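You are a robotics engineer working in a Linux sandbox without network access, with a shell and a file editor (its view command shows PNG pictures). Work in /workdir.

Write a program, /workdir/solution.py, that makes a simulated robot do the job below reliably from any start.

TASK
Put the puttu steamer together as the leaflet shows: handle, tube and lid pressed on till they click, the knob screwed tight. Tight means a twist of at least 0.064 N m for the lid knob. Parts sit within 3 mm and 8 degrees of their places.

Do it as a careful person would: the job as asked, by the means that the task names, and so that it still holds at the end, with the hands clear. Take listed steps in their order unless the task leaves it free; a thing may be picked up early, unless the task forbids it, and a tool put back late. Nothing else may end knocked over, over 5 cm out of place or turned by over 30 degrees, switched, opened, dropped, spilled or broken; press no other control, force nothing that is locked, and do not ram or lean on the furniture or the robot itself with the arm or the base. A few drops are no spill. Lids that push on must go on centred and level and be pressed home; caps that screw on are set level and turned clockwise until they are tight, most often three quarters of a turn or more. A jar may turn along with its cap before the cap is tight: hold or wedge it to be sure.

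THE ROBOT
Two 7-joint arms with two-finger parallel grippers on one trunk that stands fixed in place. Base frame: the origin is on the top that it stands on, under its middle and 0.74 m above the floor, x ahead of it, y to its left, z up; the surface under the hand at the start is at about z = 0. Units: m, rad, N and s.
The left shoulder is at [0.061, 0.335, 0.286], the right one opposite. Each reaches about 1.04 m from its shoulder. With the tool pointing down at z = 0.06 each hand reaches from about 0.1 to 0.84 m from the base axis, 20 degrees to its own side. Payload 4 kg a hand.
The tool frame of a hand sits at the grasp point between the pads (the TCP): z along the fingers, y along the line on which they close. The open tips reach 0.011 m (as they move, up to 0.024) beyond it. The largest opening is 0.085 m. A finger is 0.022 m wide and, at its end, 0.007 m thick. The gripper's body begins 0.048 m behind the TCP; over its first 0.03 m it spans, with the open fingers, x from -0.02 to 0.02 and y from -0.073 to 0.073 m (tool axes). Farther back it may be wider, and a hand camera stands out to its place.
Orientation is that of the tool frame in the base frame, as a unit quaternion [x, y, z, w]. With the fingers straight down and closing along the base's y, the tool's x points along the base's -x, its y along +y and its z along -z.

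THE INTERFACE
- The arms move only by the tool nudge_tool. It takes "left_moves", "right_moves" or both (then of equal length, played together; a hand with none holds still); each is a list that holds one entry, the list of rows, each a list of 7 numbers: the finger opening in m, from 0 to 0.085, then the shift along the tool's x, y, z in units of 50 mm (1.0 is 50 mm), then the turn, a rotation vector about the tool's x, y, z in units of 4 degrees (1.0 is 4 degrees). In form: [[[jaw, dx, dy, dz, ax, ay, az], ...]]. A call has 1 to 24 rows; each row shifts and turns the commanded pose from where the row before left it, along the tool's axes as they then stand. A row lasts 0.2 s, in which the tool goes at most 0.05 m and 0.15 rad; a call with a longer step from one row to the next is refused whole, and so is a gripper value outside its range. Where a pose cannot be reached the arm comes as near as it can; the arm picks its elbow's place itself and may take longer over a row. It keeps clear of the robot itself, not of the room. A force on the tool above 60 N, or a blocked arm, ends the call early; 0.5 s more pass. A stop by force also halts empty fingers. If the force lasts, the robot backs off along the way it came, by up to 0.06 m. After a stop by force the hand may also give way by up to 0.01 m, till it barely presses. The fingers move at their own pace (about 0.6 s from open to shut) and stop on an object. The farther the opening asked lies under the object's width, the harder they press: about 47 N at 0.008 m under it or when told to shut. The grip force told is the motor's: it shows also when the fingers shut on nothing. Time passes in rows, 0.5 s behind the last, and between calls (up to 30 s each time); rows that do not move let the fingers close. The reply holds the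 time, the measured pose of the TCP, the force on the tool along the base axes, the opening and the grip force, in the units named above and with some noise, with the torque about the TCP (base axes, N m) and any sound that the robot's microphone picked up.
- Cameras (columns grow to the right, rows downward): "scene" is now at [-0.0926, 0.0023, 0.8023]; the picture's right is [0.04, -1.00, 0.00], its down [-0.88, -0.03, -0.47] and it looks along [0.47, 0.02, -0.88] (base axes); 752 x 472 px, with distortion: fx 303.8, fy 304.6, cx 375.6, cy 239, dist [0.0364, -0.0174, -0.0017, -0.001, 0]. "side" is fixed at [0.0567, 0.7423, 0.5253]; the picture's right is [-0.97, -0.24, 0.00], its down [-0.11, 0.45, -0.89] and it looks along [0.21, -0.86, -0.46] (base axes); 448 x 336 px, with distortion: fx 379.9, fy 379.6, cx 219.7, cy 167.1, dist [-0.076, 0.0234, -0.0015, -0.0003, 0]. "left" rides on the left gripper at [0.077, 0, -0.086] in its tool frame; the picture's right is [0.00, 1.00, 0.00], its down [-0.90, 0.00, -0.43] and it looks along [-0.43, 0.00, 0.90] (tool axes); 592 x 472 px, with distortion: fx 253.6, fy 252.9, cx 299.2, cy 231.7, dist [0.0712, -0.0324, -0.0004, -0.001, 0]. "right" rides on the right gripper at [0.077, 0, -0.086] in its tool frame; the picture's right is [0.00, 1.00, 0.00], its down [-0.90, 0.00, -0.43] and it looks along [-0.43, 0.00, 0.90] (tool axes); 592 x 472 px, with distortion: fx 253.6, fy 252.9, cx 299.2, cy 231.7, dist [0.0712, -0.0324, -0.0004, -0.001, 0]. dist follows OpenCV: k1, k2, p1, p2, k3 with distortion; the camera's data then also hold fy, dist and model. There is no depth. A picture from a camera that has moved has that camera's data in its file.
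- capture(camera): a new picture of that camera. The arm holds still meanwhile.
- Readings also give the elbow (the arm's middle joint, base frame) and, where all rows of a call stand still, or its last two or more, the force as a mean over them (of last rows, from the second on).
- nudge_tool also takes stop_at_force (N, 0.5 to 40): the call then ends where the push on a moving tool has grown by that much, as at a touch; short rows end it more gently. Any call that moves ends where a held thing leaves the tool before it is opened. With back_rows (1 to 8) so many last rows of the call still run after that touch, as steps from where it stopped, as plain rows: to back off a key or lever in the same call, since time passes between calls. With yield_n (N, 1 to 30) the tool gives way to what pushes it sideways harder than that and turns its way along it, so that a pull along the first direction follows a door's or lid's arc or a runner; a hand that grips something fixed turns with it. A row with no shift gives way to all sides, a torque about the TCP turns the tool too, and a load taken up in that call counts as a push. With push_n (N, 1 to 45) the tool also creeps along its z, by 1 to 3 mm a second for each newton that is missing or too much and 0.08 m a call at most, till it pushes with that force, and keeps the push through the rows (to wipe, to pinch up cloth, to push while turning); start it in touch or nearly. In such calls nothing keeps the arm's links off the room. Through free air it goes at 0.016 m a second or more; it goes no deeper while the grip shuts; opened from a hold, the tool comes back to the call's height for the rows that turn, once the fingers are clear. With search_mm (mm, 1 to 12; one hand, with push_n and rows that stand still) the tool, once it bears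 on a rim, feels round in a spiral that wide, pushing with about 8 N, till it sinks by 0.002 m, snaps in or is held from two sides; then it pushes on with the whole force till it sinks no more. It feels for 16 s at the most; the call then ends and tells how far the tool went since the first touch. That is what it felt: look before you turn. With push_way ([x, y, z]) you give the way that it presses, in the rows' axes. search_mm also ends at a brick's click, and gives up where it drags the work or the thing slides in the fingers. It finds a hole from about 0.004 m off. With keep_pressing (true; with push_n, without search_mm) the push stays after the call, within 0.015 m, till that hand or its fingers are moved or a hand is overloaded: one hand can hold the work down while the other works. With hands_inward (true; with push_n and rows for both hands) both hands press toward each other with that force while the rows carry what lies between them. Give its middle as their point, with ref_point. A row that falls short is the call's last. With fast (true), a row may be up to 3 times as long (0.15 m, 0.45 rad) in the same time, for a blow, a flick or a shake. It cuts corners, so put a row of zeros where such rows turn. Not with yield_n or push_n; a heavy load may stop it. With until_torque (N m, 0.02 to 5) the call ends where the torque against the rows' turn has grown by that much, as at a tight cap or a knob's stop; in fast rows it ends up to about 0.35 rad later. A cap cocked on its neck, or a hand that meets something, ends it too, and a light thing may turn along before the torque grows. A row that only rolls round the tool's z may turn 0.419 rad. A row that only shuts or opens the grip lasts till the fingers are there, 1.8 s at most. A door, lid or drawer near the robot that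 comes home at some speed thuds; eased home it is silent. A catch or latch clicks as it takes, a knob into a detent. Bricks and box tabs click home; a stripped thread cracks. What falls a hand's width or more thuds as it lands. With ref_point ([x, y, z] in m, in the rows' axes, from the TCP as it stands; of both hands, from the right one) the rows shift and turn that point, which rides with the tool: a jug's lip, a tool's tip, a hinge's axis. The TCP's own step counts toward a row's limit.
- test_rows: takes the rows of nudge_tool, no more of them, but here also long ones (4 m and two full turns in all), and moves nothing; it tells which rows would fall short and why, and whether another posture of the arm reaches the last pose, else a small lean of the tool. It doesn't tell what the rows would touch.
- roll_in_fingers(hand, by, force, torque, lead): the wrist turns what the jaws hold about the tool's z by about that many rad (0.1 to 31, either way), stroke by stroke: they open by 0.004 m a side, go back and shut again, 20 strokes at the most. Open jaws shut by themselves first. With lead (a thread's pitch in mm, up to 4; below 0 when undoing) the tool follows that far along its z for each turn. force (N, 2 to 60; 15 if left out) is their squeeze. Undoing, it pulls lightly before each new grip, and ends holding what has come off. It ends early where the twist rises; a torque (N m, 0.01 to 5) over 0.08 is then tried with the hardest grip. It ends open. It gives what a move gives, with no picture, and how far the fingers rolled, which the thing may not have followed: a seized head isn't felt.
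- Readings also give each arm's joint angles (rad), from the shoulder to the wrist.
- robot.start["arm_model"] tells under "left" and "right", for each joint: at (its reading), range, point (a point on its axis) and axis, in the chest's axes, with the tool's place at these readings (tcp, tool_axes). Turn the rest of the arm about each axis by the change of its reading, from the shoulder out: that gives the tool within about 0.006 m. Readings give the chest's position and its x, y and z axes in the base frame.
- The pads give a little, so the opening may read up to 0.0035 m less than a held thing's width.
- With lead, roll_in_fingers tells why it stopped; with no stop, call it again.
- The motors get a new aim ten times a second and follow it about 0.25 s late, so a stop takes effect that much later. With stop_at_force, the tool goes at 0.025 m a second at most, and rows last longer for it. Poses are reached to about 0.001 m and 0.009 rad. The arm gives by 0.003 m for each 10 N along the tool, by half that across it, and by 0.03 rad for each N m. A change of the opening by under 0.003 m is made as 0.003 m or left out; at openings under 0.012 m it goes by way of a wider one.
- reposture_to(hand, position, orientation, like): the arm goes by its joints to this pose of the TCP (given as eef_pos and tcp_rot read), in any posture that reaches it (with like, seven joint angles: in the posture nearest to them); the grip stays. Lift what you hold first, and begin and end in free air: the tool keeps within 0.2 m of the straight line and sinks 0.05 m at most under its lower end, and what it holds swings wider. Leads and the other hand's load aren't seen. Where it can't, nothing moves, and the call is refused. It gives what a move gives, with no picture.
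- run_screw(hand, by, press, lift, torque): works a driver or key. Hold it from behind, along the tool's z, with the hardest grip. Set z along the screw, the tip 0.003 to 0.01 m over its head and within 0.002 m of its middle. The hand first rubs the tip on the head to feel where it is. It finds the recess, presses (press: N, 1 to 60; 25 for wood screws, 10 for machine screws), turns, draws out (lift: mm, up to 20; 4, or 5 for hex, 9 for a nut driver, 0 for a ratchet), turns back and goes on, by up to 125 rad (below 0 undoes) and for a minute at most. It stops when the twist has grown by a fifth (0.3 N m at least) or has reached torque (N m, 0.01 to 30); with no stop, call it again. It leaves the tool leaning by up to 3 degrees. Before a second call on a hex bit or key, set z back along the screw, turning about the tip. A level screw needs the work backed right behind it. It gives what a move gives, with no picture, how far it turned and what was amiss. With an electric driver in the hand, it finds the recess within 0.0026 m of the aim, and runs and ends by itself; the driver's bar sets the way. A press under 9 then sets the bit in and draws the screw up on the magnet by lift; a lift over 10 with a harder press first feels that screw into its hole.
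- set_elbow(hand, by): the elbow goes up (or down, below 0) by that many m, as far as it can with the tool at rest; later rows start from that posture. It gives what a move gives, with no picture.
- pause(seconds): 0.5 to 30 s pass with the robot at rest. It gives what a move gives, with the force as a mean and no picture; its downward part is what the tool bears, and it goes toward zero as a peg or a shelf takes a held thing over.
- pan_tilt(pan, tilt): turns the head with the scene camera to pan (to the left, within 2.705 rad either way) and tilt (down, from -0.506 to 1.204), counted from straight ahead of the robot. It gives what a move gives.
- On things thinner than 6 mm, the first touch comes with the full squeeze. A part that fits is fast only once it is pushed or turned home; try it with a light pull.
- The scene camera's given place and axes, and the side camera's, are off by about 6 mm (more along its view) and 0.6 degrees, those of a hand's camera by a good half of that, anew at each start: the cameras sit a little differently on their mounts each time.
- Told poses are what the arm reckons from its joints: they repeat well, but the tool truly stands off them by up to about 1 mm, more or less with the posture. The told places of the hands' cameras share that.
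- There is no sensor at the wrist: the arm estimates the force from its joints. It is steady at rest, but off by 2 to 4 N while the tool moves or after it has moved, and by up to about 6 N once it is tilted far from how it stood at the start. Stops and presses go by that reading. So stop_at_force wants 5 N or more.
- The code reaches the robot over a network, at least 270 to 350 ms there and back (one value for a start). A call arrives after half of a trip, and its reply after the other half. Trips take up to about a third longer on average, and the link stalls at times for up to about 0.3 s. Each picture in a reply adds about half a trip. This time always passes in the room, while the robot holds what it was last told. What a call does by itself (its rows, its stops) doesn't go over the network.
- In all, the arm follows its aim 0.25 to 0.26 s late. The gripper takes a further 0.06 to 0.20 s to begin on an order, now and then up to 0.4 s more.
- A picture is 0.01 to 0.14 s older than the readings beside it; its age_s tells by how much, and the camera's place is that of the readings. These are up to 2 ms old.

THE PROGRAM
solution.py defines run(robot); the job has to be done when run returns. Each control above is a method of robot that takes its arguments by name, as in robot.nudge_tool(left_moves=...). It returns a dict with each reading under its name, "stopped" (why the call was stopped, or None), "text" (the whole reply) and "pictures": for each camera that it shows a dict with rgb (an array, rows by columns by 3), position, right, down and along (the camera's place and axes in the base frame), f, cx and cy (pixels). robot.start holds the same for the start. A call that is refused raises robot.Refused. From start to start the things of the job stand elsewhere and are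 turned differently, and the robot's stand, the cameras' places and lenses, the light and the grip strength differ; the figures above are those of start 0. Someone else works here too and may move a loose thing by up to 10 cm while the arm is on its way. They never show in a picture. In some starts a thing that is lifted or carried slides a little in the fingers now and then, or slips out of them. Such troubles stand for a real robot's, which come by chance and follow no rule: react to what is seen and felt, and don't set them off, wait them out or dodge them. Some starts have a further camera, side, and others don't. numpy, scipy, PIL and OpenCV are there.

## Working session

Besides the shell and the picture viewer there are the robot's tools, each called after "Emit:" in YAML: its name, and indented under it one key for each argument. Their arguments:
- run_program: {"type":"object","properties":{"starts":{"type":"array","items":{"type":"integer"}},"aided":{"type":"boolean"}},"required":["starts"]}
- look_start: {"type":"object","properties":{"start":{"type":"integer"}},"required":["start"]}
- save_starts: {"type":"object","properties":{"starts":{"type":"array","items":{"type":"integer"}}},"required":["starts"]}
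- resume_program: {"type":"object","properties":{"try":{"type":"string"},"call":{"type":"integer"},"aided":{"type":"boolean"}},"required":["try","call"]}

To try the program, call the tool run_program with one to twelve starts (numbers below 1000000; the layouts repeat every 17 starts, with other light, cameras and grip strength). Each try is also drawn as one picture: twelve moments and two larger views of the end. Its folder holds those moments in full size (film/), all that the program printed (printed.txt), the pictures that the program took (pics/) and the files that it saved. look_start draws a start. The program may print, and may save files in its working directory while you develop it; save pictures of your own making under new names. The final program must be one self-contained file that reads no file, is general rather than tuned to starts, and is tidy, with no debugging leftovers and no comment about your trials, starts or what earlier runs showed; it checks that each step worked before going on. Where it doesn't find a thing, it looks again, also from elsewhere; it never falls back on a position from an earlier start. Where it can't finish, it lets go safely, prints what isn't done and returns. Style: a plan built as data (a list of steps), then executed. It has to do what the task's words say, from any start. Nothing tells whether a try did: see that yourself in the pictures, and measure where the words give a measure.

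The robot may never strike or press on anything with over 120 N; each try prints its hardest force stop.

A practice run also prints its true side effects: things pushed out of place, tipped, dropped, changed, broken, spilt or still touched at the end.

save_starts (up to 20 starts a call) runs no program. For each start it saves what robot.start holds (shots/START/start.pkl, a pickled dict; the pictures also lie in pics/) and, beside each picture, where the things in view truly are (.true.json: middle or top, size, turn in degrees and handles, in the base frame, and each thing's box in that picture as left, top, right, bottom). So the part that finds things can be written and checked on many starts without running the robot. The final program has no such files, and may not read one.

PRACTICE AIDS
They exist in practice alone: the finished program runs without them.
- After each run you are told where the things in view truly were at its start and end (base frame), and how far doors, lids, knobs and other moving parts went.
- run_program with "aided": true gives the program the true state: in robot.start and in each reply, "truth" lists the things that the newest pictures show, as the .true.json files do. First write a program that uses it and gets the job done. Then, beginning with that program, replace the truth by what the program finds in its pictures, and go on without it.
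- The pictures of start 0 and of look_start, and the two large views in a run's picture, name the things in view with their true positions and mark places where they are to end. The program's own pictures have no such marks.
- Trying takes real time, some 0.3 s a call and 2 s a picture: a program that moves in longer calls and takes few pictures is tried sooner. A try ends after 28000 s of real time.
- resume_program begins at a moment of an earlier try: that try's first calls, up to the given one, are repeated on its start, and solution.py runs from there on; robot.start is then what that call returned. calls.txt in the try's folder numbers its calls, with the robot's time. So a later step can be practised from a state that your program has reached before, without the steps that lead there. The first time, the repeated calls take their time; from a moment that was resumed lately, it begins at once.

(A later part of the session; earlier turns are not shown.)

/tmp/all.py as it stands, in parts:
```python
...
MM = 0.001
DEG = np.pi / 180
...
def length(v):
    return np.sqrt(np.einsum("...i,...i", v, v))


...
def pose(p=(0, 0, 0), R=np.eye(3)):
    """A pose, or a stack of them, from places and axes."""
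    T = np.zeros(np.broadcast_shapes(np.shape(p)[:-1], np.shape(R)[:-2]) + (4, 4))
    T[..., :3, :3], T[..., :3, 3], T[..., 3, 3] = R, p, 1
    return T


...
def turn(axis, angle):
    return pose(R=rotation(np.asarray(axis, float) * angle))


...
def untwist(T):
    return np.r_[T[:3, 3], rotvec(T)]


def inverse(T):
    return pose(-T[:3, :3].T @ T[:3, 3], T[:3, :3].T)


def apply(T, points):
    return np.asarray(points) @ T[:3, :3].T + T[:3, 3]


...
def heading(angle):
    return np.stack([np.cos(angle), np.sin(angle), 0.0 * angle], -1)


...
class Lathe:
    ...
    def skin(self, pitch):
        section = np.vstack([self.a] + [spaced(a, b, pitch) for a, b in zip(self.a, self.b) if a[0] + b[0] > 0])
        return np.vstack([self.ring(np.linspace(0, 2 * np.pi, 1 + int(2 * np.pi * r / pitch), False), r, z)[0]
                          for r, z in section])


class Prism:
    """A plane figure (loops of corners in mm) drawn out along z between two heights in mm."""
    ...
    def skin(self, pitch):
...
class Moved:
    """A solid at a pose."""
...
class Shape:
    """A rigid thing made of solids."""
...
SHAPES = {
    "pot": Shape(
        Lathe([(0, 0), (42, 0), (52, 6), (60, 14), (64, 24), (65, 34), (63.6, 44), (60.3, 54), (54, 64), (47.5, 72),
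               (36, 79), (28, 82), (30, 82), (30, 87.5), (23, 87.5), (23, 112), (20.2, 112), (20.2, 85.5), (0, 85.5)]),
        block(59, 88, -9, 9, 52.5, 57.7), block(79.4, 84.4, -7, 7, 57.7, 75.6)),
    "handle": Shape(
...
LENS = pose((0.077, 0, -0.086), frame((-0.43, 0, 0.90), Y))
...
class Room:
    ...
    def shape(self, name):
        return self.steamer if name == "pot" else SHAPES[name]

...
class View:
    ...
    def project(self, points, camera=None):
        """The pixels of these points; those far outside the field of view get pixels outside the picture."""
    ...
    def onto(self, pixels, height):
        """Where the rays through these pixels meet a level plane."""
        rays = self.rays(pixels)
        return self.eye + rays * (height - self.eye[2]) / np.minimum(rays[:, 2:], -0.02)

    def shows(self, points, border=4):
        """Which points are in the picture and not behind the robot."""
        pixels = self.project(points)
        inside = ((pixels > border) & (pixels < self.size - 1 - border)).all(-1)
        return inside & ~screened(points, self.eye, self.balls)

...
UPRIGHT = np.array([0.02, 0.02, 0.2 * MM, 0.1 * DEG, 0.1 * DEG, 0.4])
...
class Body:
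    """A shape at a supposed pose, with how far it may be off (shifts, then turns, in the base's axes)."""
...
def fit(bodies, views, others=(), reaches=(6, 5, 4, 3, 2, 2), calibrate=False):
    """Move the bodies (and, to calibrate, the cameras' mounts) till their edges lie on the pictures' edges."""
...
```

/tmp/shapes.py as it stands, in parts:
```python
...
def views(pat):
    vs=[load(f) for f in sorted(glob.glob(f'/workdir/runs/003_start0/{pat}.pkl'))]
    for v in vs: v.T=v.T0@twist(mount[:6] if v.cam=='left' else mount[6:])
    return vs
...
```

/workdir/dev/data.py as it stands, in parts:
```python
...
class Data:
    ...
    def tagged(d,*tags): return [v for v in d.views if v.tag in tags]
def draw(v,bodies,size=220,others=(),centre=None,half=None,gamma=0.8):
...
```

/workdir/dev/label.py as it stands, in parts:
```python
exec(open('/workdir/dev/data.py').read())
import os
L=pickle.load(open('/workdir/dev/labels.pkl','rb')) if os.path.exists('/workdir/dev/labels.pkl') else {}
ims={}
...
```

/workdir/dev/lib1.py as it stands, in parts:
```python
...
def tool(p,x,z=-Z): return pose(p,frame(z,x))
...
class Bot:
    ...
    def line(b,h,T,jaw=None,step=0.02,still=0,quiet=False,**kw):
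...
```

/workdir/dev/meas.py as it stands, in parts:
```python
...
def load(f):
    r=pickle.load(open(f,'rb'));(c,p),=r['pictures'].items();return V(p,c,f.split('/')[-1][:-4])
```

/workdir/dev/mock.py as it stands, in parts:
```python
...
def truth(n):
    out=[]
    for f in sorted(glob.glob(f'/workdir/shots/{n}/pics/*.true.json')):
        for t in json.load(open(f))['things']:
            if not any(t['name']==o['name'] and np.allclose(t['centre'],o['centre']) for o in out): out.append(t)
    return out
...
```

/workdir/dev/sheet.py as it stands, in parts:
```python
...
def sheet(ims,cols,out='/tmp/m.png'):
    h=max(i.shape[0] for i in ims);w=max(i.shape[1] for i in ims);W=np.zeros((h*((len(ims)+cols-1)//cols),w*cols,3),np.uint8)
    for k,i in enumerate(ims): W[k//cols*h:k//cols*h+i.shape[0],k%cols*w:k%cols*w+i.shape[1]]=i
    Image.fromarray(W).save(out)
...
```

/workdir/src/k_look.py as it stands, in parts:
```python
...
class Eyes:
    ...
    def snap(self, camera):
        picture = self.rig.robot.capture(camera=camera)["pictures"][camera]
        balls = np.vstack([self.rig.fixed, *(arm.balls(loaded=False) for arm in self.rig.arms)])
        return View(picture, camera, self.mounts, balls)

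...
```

View /tmp/m.png

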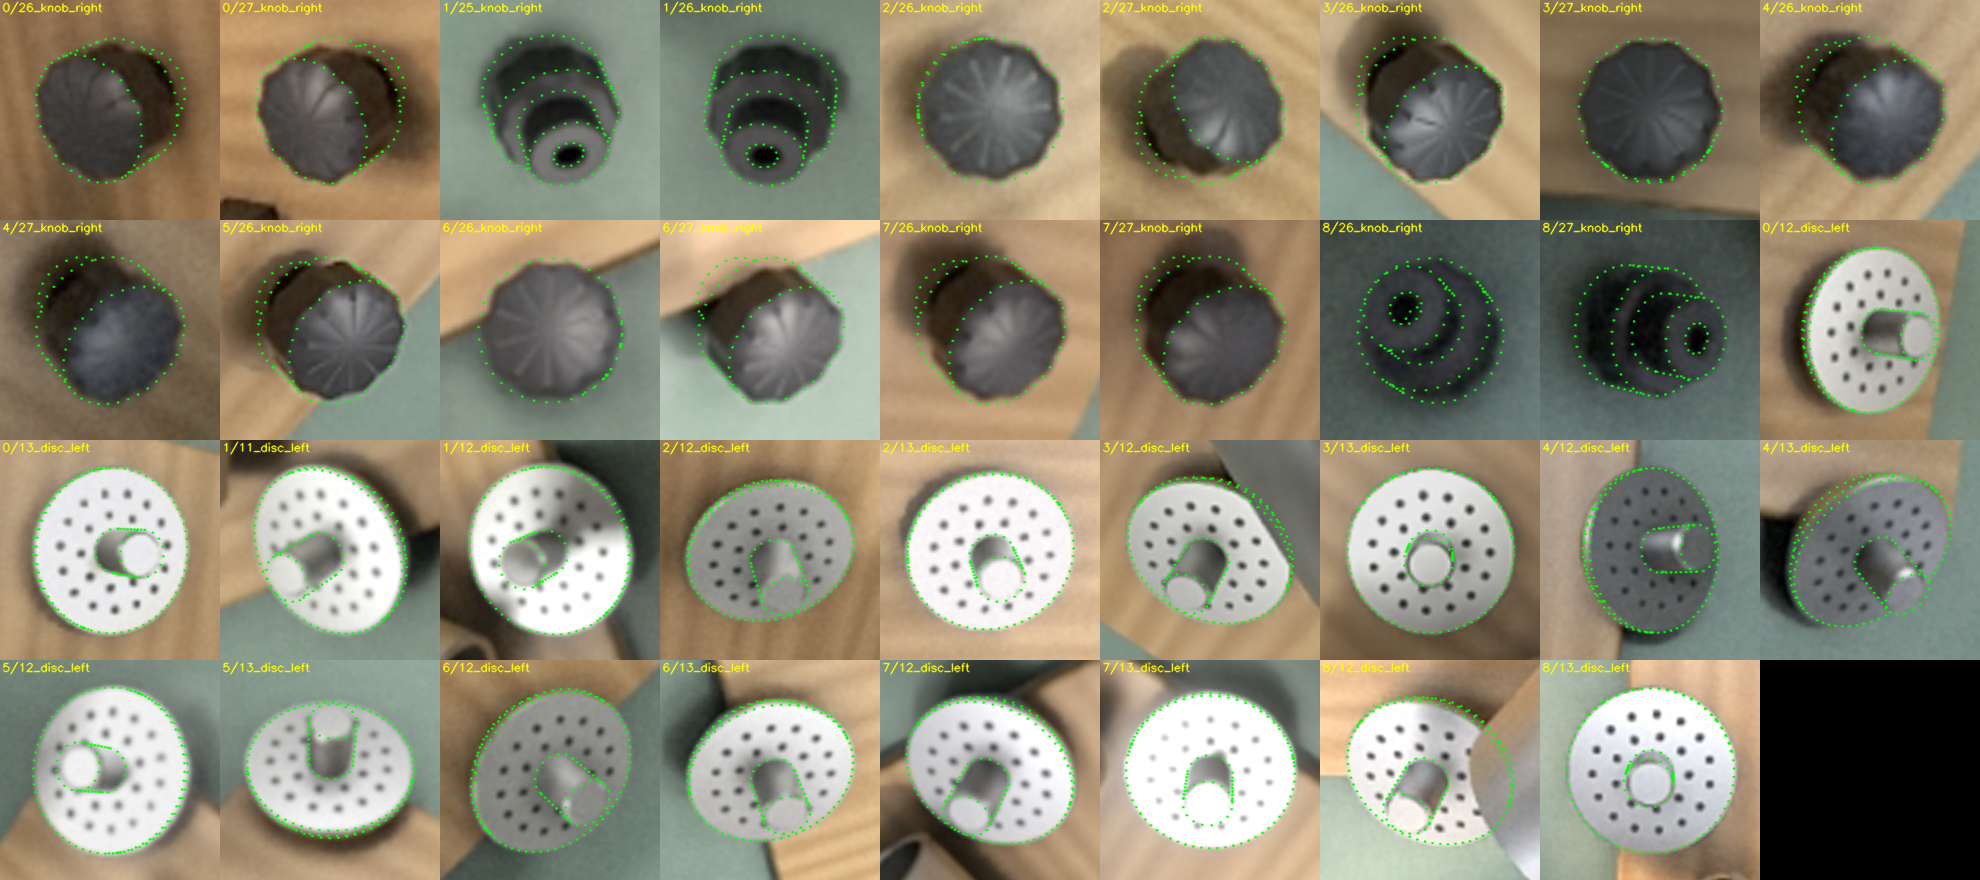

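```bash
cd /workdir; cat > /tmp/col.py <<'EOF'
exec(open('/workdir/dev/data.py').read())
L=pickle.load(open('/workdir/dev/labels.pkl','rb'));S={};tabs=[]
rng=np.random.default_rng(0)
def sil(v,shape,T):
    m=np.zeros(v.size[::-1],np.uint8);P=apply(T,shape.skin(1.5*MM if shape.radius<0.12 else 4*MM));uv=v.project(P);r=max(1,int(round((1.5 if shape.radius<0.12 else 4)*MM*v.focal[0]/length(T[:3,3]-v.eye)*0.6)))
    uv=np.round(uv[((uv>0)&(uv<v.size-1)).all(1)]).astype(int);m[uv[:,1],uv[:,0]]=1
    return cv2.morphologyEx(m,cv2.MORPH_CLOSE,np.ones((2*r+1,)*2,np.uint8))
for folder in sorted(glob.glob('/workdir/runs/024_start?')):
    d=Data(folder);lab=L[d.n];d.eyes.mounts.update(lab['mounts'])
    bs=[pose(np.array(t['centre'])*(1,1,0))@turn(Z,(t['yaw']+90)*DEG) for t in d.views[0].boards]
    for v in d.views:
        if v.tool is not None: v.told=v.tool@LENS
        ms={n:sil(v,SHAPES[n],lab[n]) for n in lab if n in v.truth and length(apply(lab[n],SHAPES[n].centre)-v.truth[n]['centre'])<0.004}
        anyp=np.zeros(v.size[::-1],np.uint8)
        for n,t in v.truth.items(): l,tp,r,b=t['box'];anyp[max(tp-2,0):b+3,max(l-2,0):r+3]=1
        bm=sum(sil(v,SHAPES['board'],B) for B in bs).astype(np.uint8);ms['board']=cv2.erode(bm,np.ones((7,7)))*(1-anyp)
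        ms['table']=(1-cv2.dilate(bm,np.ones((9,9))).clip(0,1))*(1-anyp)
        lg=np.log(v.image+4);got={}
        for n,m in ms.items():
            m=cv2.erode(m.astype(np.uint8),np.ones((3,3)))
            for o in ms:
                if o!=n and n not in('table','board') and o not in('table','board'): m=m*(1-ms[o])
            yx=np.argwhere(m)
            if not len(yx): continue
            yx=yx[rng.choice(len(yx),min(len(yx),1500 if n=='table' else 150),False)];P=v.onto(yx[:,::-1],0.0 if n in('table','board') else min(0.1,v.eye[2]-0.05)*(n=='pot')+0.01)
            ok=v.shows(P)
            if n=='table': ok&=(P[:,0]>0.1)&(P[:,0]<0.62)&(abs(P[:,1])<0.53)
            got[n]=lg[yx[ok,0],yx[ok,1]]
        if len(got.get('table',[]))<30: continue
        ref=np.median(got['table']-got['table'].mean(1,keepdims=True),0)+np.median(got['table'].mean(1));tabs.append((d.n,v.camera,ref))
        for n,g in got.items(): S.setdefault(n,[]).append((g-ref)[:200])
S={n:np.vstack(g) for n,g in S.items()};pickle.dump(S,open('/tmp/S.pkl','wb'))
t=np.array([r for _,_,r in tabs]);print('table R-G',np.percentile(t[:,0]-t[:,1],[0,5,50,95,100]),'B-G',np.percentile(t[:,2]-t[:,1],[0,5,50,95,100]),'G',np.exp(np.percentile(t[:,1],[0,5,50,95,100])))
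cols=dict(table=(0,200,0),board=(230,180,80),pot=(255,255,255),tube=(180,180,255),lid=(0,255,255),disc=(0,140,255),ring=(255,60,0),sleeve=(200,0,200),handle=(255,255,0),knob=(255,120,160))
A=np.zeros((800,900,3),np.uint8);B=A.copy()
for n,g in S.items():
    g=g[rng.choice(len(g),min(len(g),6000),False)];a,b,l=g[:,0]-g[:,1],g[:,2]-g[:,1],g.mean(1);print(n,len(S[n]),*(np.percentile(x,[2,16,50,84,98]) for x in (a,b,l)))
    for im,x,y in((A,a,-b*500+250),(B,a,-l*250+300)):
        u=np.c_[x*500+150,y].astype(int);u=u[((u>=0)&(u<(900,800))).all(1)];im[u[:,1],u[:,0]]=cols[n]
for im in(A,B):
    for x in np.arange(-0.2,1.5,0.2): cv2.line(im,(int(x*500+150),0),(int(x*500+150),800),(60,60,60));cv2.putText(im,f'{x:.1f}',(int(x*500+150),790),0,0.4,(255,255,255))
for y in np.arange(-1,0.5,0.2): cv2.putText(A,f'{y:.1f}',(0,int(-y*500+250)),0,0.4,(255,255,255))
for y in np.arange(-2,1.3,0.4): cv2.putText(B,f'{y:.1f}',(0,int(-y*250+300)),0,0.4,(255,255,255))
sheet([A,B],2)
EOF
python /tmp/col.py
```

```text
Traceback (most recent call last):
  File "/tmp/col.py", line 15, in <module>
    for n,t in v.truth.items(): l,tp,r,b=t['box'];anyp[max(tp-2,0):b+3,max(l-2,0):r+3]=1
                                         ~^^^^^^^
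KeyError: 'box'
```

View /tmp/m.png

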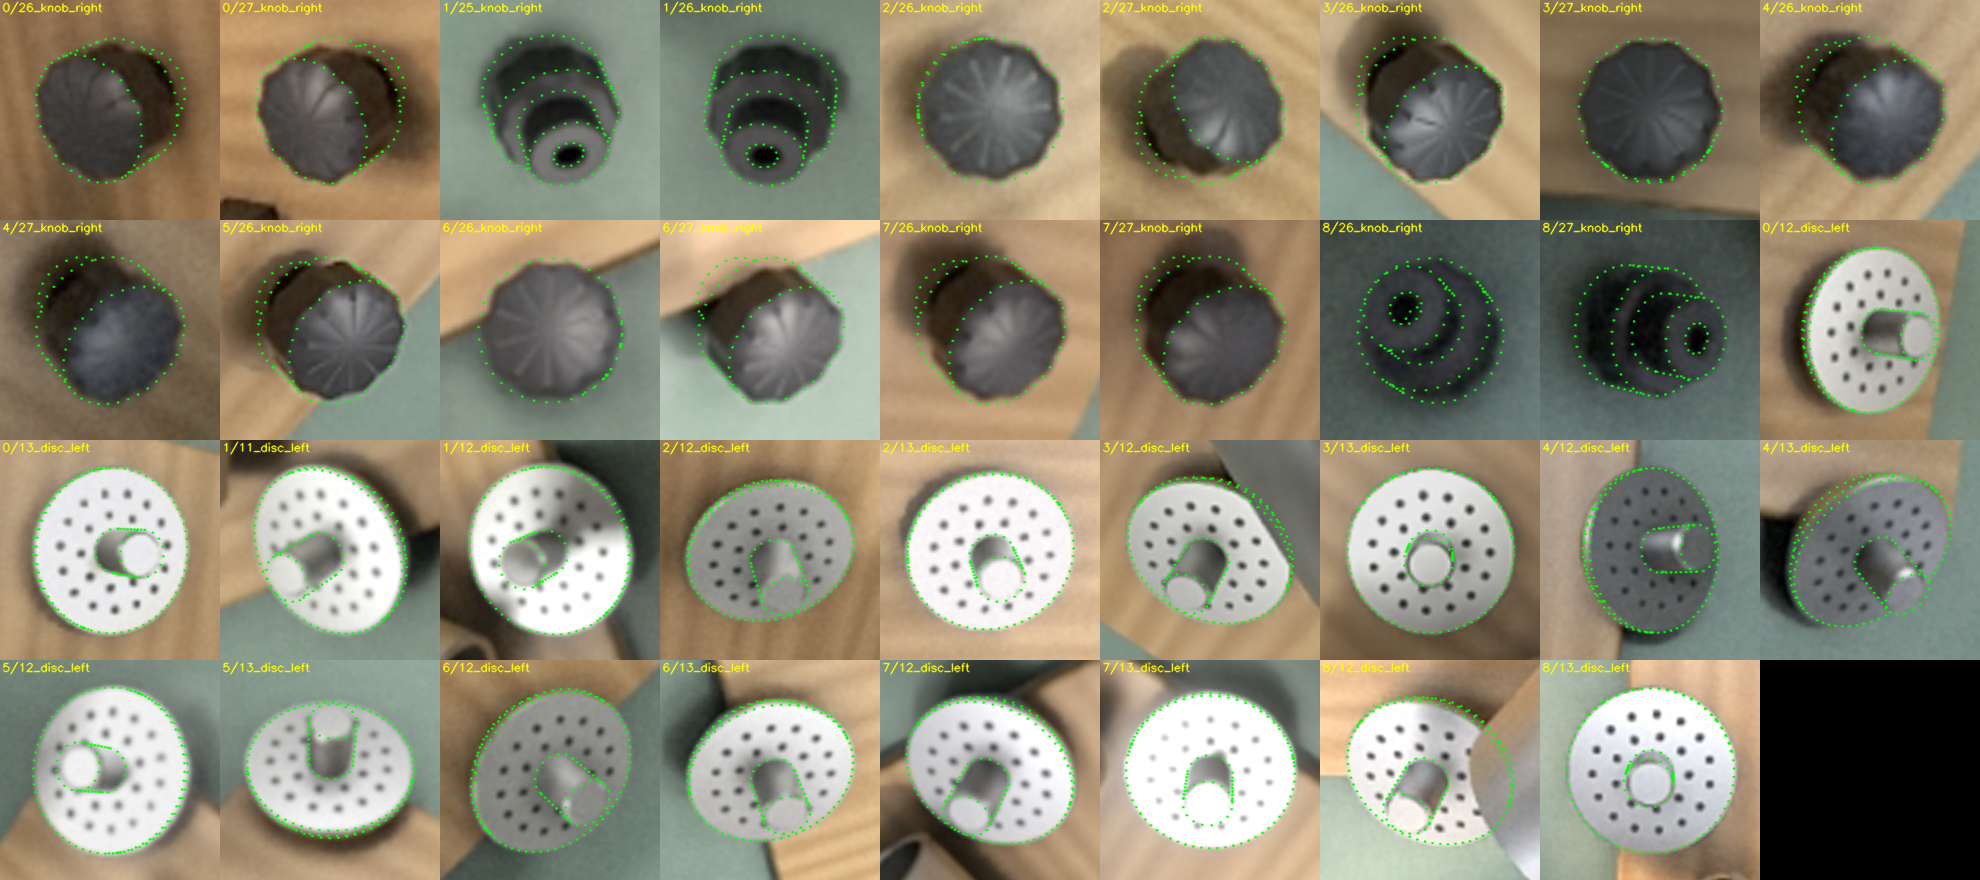

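```bash
cd /workdir; python - <<'EOF'
s=open('/tmp/col.py').read()
s=s.replace("        for n,t in v.truth.items(): l,tp,r,b=t['box'];anyp[max(tp-2,0):b+3,max(l-2,0):r+3]=1\n","""        for m in ms.values(): anyp|=cv2.dilate(m,np.ones((7,7)))
        t=d.views[0].truth['leaflet'];yaw=(t['yaw']+90)*DEG;LT=pose(np.array(t['centre'])*(1,1,0)-heading(yaw)*0.0965)@turn(Z,yaw)
        anyp|=cv2.dilate(sil(v,SHAPES['leaflet'],LT),np.ones((15,15)))
""")
open('/tmp/col.py','w').write(s)
EOF
python /tmp/col.py
```

```text
table R-G [-0.21 -0.2  -0.15 -0.09 -0.07] B-G [-0.19 -0.17 -0.11 -0.05 -0.04] G [ 72.31  94.38 133.44 171.23 189.15]
pot 21229 [-0.04  0.03  0.14  0.16  0.22] [-0.06 -0.03  0.04  0.09  0.12] [-1.26 -0.49 -0.14  0.23  0.7 ]
ring 15925 [0.42 0.68 0.8  0.94 1.11] [-0.95 -0.63 -0.4  -0.29 -0.14] [-1.54 -1.05 -0.33  0.01  0.19]
disc 14363 [0.07 0.14 0.15 0.18 0.33] [-0.18  0.03  0.08  0.1   0.13] [-0.96 -0.34  0.05  0.56  0.79]
tube 14393 [-0.03  0.12  0.16  0.24  0.42] [-0.32 -0.07  0.05  0.09  0.13] [-1.51 -0.52 -0.09  0.29  0.76]
sleeve 15906 [0.14 0.41 0.53 0.62 0.73] [-0.57 -0.44 -0.33 -0.16  0.02] [-2.17 -1.54 -1.05 -0.62 -0.08]
lid 14337 [0.02 0.13 0.15 0.25 0.41] [-0.32 -0.05  0.07  0.1   0.14] [-0.81 -0.31  0.09  0.46  0.87]
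knob 16251 [-0.02  0.1   0.16  0.34  0.47] [-0.4  -0.16  0.06  0.12  0.15] [-1.99 -1.39 -0.85 -0.44 -0.03]
board 29930 [-0.02  0.    0.36  0.4   0.43] [-0.35 -0.29 -0.21 -0.    0.03] [-1.09 -0.26  0.04  0.23  0.44]
table 46667 [-0.04 -0.02 -0.    0.03  0.39] [-0.27 -0.02 -0.    0.01  0.04] [-1.02 -0.27  0.    0.13  0.32]
handle 17931 [-0.01  0.11  0.15  0.29  0.43] [-0.32 -0.08  0.09  0.12  0.16] [-1.95 -1.39 -0.82 -0.43 -0.05]
```

View /tmp/m.png

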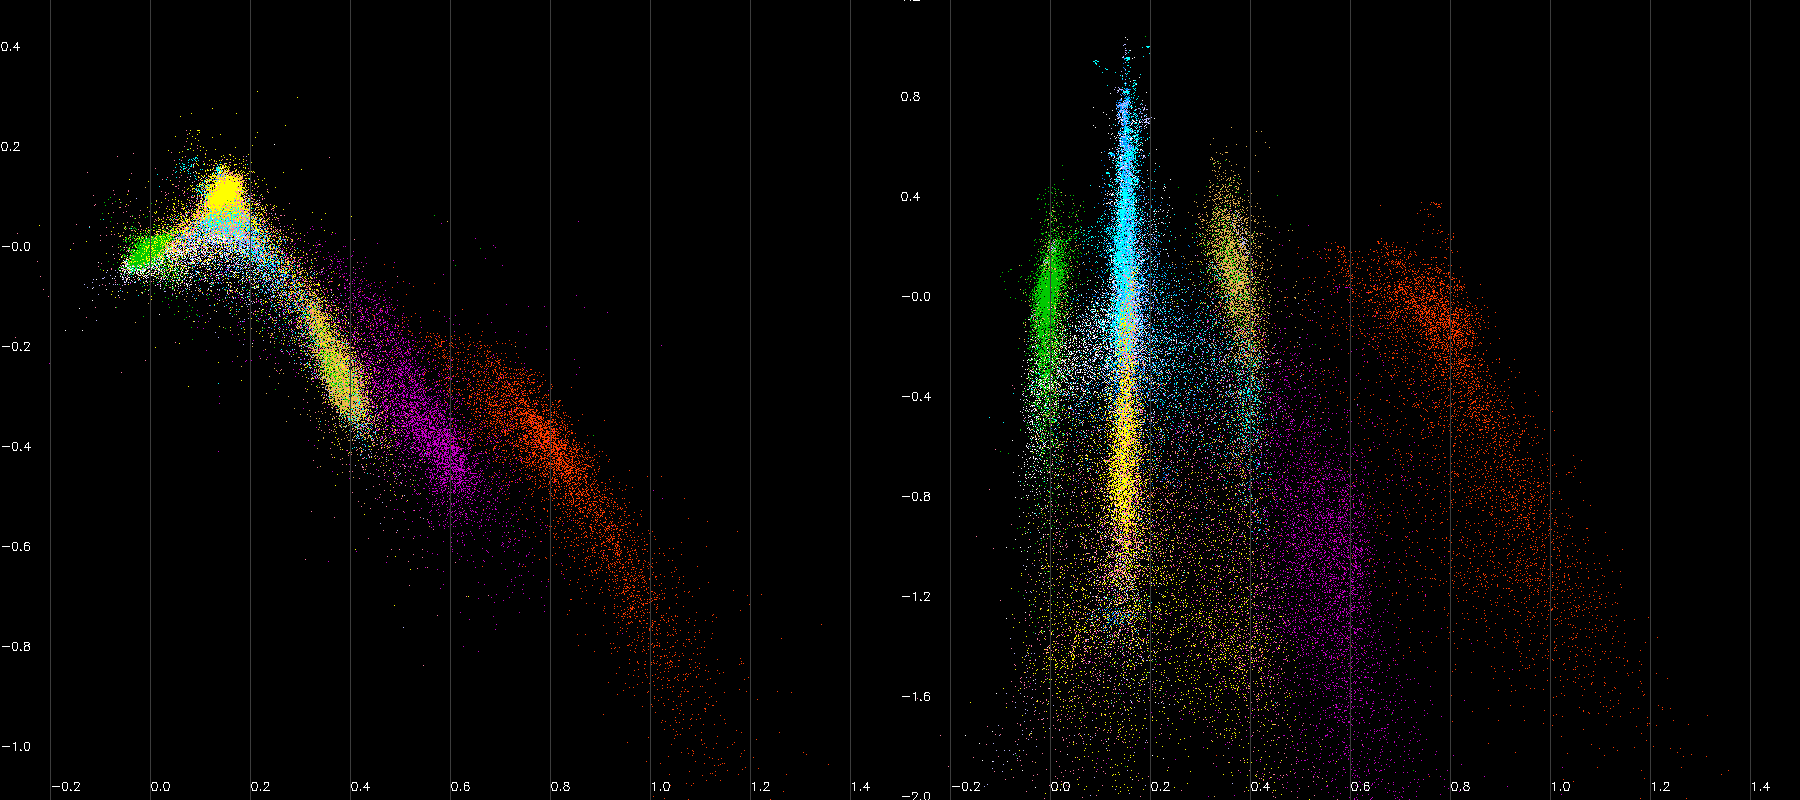

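```bash
cd /workdir; cat > /tmp/t.py <<'EOF'
exec(open('/workdir/dev/data.py').read())
L=pickle.load(open('/workdir/dev/labels.pkl','rb'));ims=[]
def leaf(x): return Shape(Moved(Prism([[(0, 0), (193, 0), (x, 265)]], -210, 210), turn(X, 90 * DEG)), pitch=20 * MM)
sh={x:leaf(x) for x in (60,70,80,90,100,110,120)}
for n in (0,1,3,5,7):
    d=Data(f'/workdir/runs/024_start{n}');d.eyes.mounts.update(L[n]['mounts'])
    t=d.views[0].truth['leaflet'];yaw=(t['yaw']+90)*DEG;LT=pose(np.array(t['centre'])*(1,1,0)-heading(yaw)*0.0965)@turn(Z,yaw)
    print(n,untwist(d.eyes.mounts['scene'])*1e3)
    for x,s in sh.items():
        b=Body(s,LT,UPRIGHT);fit([b],d.tagged('scene','survey'),reaches=(5,4,3,2));print(x,f'{b.evidence:.0f}',apply(inverse(LT),b.T[:3,3])*1e3)
    for v in d.tagged('scene')[1:]+d.tagged('sleeve','tube')[:]: ims.append(draw(v,[Body(sh[90],LT)],380,centre=None if v.camera=='scene' else v.size/2,half=None if v.camera=='scene' else 296))
sheet(ims[:15],5)
EOF
python /tmp/t.py | head -40
```

```text
0 [0. 0. 0. 0. 0. 0.]
60 194 [ 2.48 -0.61  0.03]
70 197 [ 2.51 -0.23  0.03]
80 208 [ 2.46 -0.39  0.03]
90 207 [ 2.45 -0.45  0.03]
100 222 [ 2.45 -0.54  0.03]
110 235 [ 2.42 -0.52  0.03]
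120 238 [ 2.44 -0.67  0.03]
1 [0. 0. 0. 0. 0. 0.]
60 143 [ 3.27 -4.07  0.02]
70 143 [ 3.28 -3.84  0.02]
80 141 [ 3.29 -3.49  0.02]
90 145 [ 3.23 -3.7   0.03]
100 143 [ 3.26 -3.78  0.02]
110 144 [ 3.27 -3.98  0.02]
120 150 [ 3.3  -4.34  0.01]
3 [0. 0. 0. 0. 0. 0.]
60 69 [ 3.19 -0.03 -0.02]
70 72 [ 3.25 -0.06 -0.02]
80 81 [ 3.25  0.03 -0.02]
90 74 [ 3.31 -0.26 -0.03]
100 85 [ 3.35 -0.36 -0.03]
110 92 [ 3.33 -0.33 -0.02]
120 85 [ 3.45 -0.55 -0.03]
5 [0. 0. 0. 0. 0. 0.]
60 97 [2.51 0.81 0.01]
70 109 [2.48 0.47 0.01]
80 122 [2.46 0.47 0.01]
90 143 [2.51 1.35 0.  ]
100 153 [2.53 1.84 0.  ]
110 196 [2.56 1.72 0.01]
120 256 [2.59 1.63 0.01]
7 [0. 0. 0. 0. 0. 0.]
60 253 [2.77 0.15 0.02]
70 257 [2.78 0.09 0.02]
80 260 [2.77 0.   0.02]
90 264 [ 2.77 -0.02  0.02]
100 269 [ 2.77 -0.08  0.02]
110 273 [ 2.76 -0.15  0.02]
120 281 [ 2.75 -0.32  0.02]
```

View /tmp/m.png

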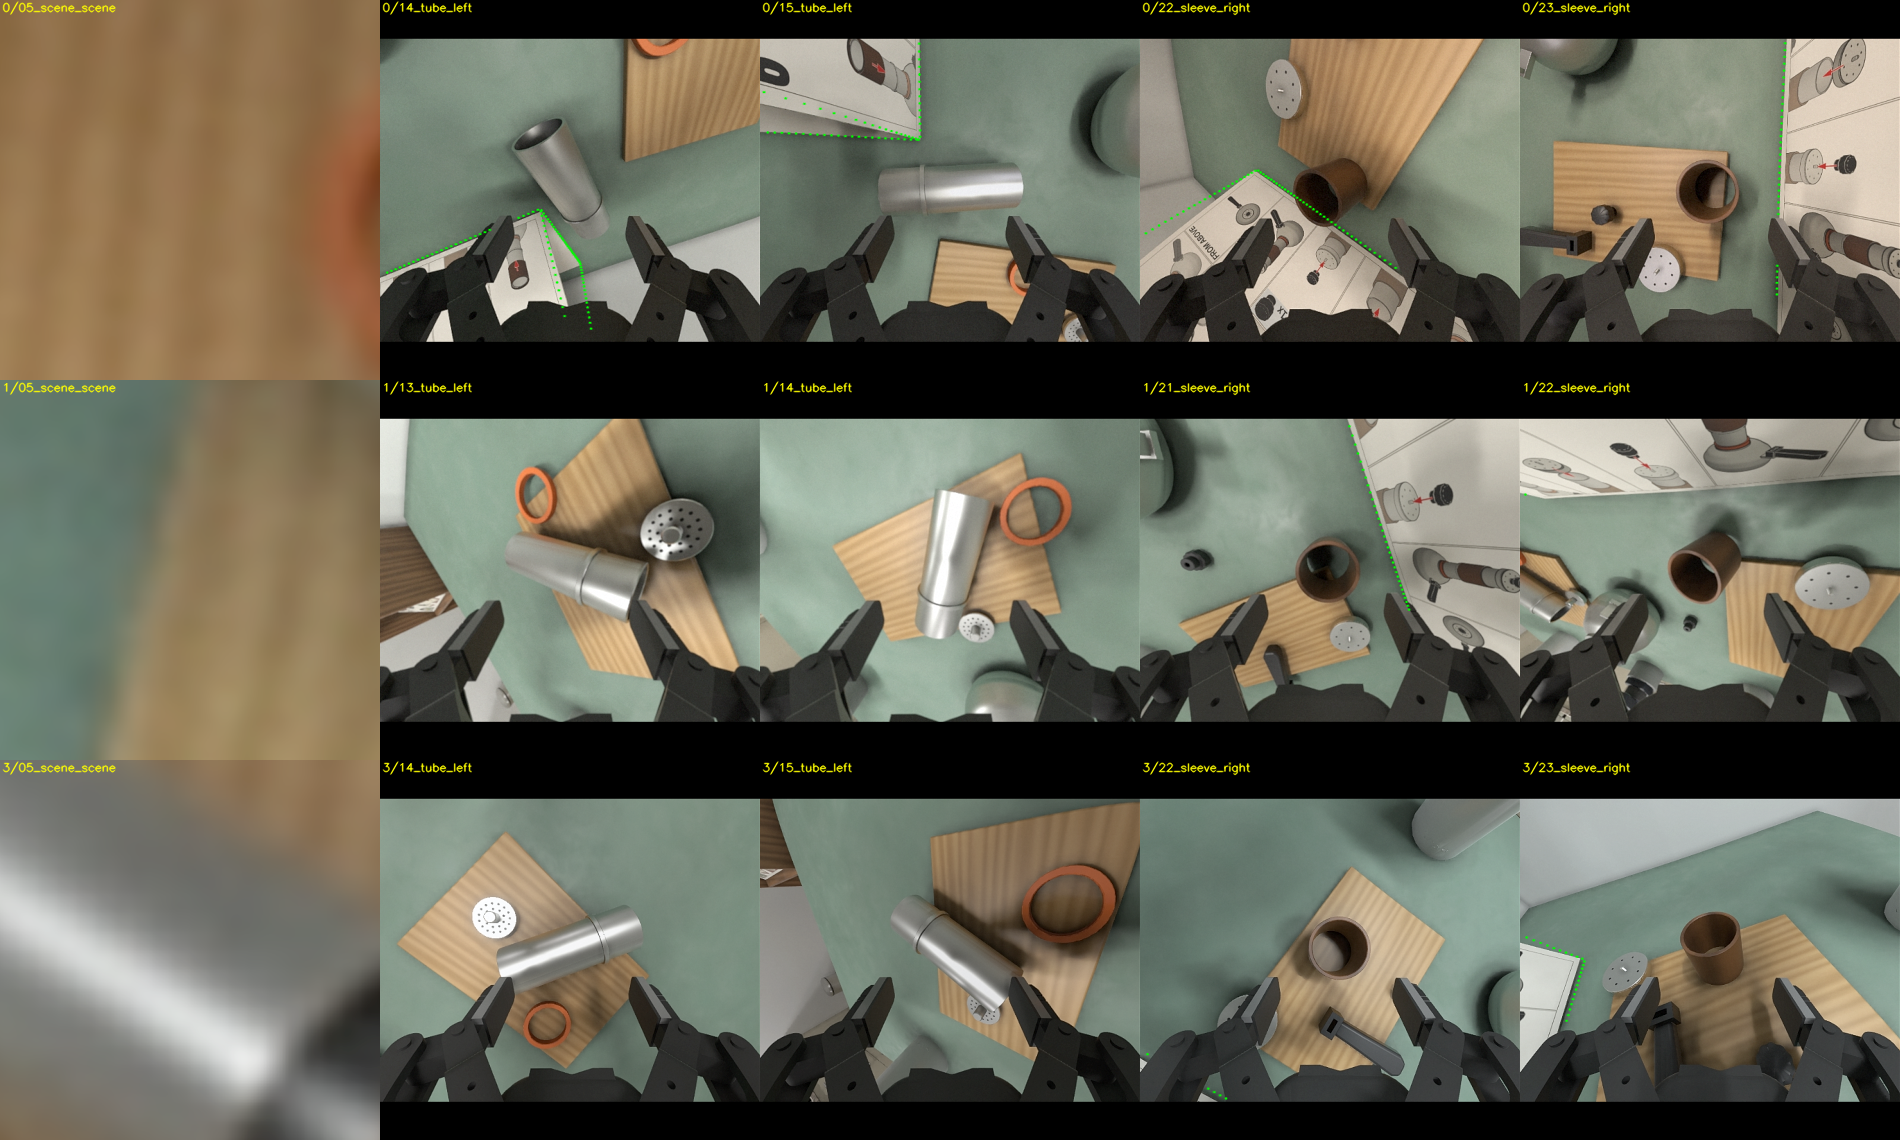

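```bash
cd /workdir; python - <<'EOF'
s=open('src/k_look.py').read()
s=s.replace('''        balls = np.vstack([self.rig.fixed, *(arm.balls(loaded=False) for arm in self.rig.arms)])
''','''        fixed = self.rig.fixed
        balls = np.vstack([fixed[fixed[:, 2] < 0.4], *(arm.balls(loaded=False) for arm in self.rig.arms)])
''')
open('src/k_look.py','w').write(s)
EOF
sed -i 's/(60,70,80,90,100,110,120)/(110,120,125,130,135,140,150)/; s/sh\[90\]/sh[125]/' /tmp/t.py; python /tmp/t.py | head -40
```

```text
0 [0. 0. 0. 0. 0. 0.]
110 364 [ 1.28 -0.19 -0.  ]
120 248 [ 2.13 -0.5  -0.01]
125 337 [ 2.27 -0.49  0.  ]
130 385 [ 1.28 -0.23  0.06]
135 439 [ 2.2  -0.18  0.05]
140 408 [1.4  0.2  0.08]
150 555 [0.67 0.17 0.08]
1 [0. 0. 0. 0. 0. 0.]
110 286 [ 3.2  -5.19 -0.04]
120 302 [ 3.25 -5.33 -0.06]
125 345 [ 3.1  -5.23  0.02]
130 375 [ 2.96 -5.14  0.09]
135 369 [ 3.64 -5.88 -0.17]
140 395 [ 2.99 -5.29  0.14]
150 375 [ 3.38 -6.05 -0.08]
3 [0. 0. 0. 0. 0. 0.]
110 102 [4.33 0.95 0.01]
120 144 [3.51 0.81 0.02]
125 123 [3.47 0.71 0.03]
130 165 [ 3.78  0.65 -0.06]
135 215 [3.56 0.63 0.02]
140 214 [4.7  0.68 0.09]
150 116 [ 4.1   0.65 -0.08]
5 [0. 0. 0. 0. 0. 0.]
110 296 [2.87 1.92 0.03]
120 351 [2.86 1.45 0.03]
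125 466 [3.26 1.17 0.14]
130 526 [3.28 0.93 0.08]
135 625 [3.26 0.85 0.09]
140 609 [3.18 0.85 0.25]
150 682 [2.98 0.91 0.11]
7 [0. 0. 0. 0. 0. 0.]
110 321 [2.32 0.33 0.03]
120 325 [2.28 0.3  0.03]
125 321 [2.24 0.26 0.06]
130 325 [2.19 0.25 0.09]
135 352 [2.22 0.04 0.02]
140 322 [ 2.14 -0.09  0.13]
150 278 [ 2.1  -0.24  0.03]
```

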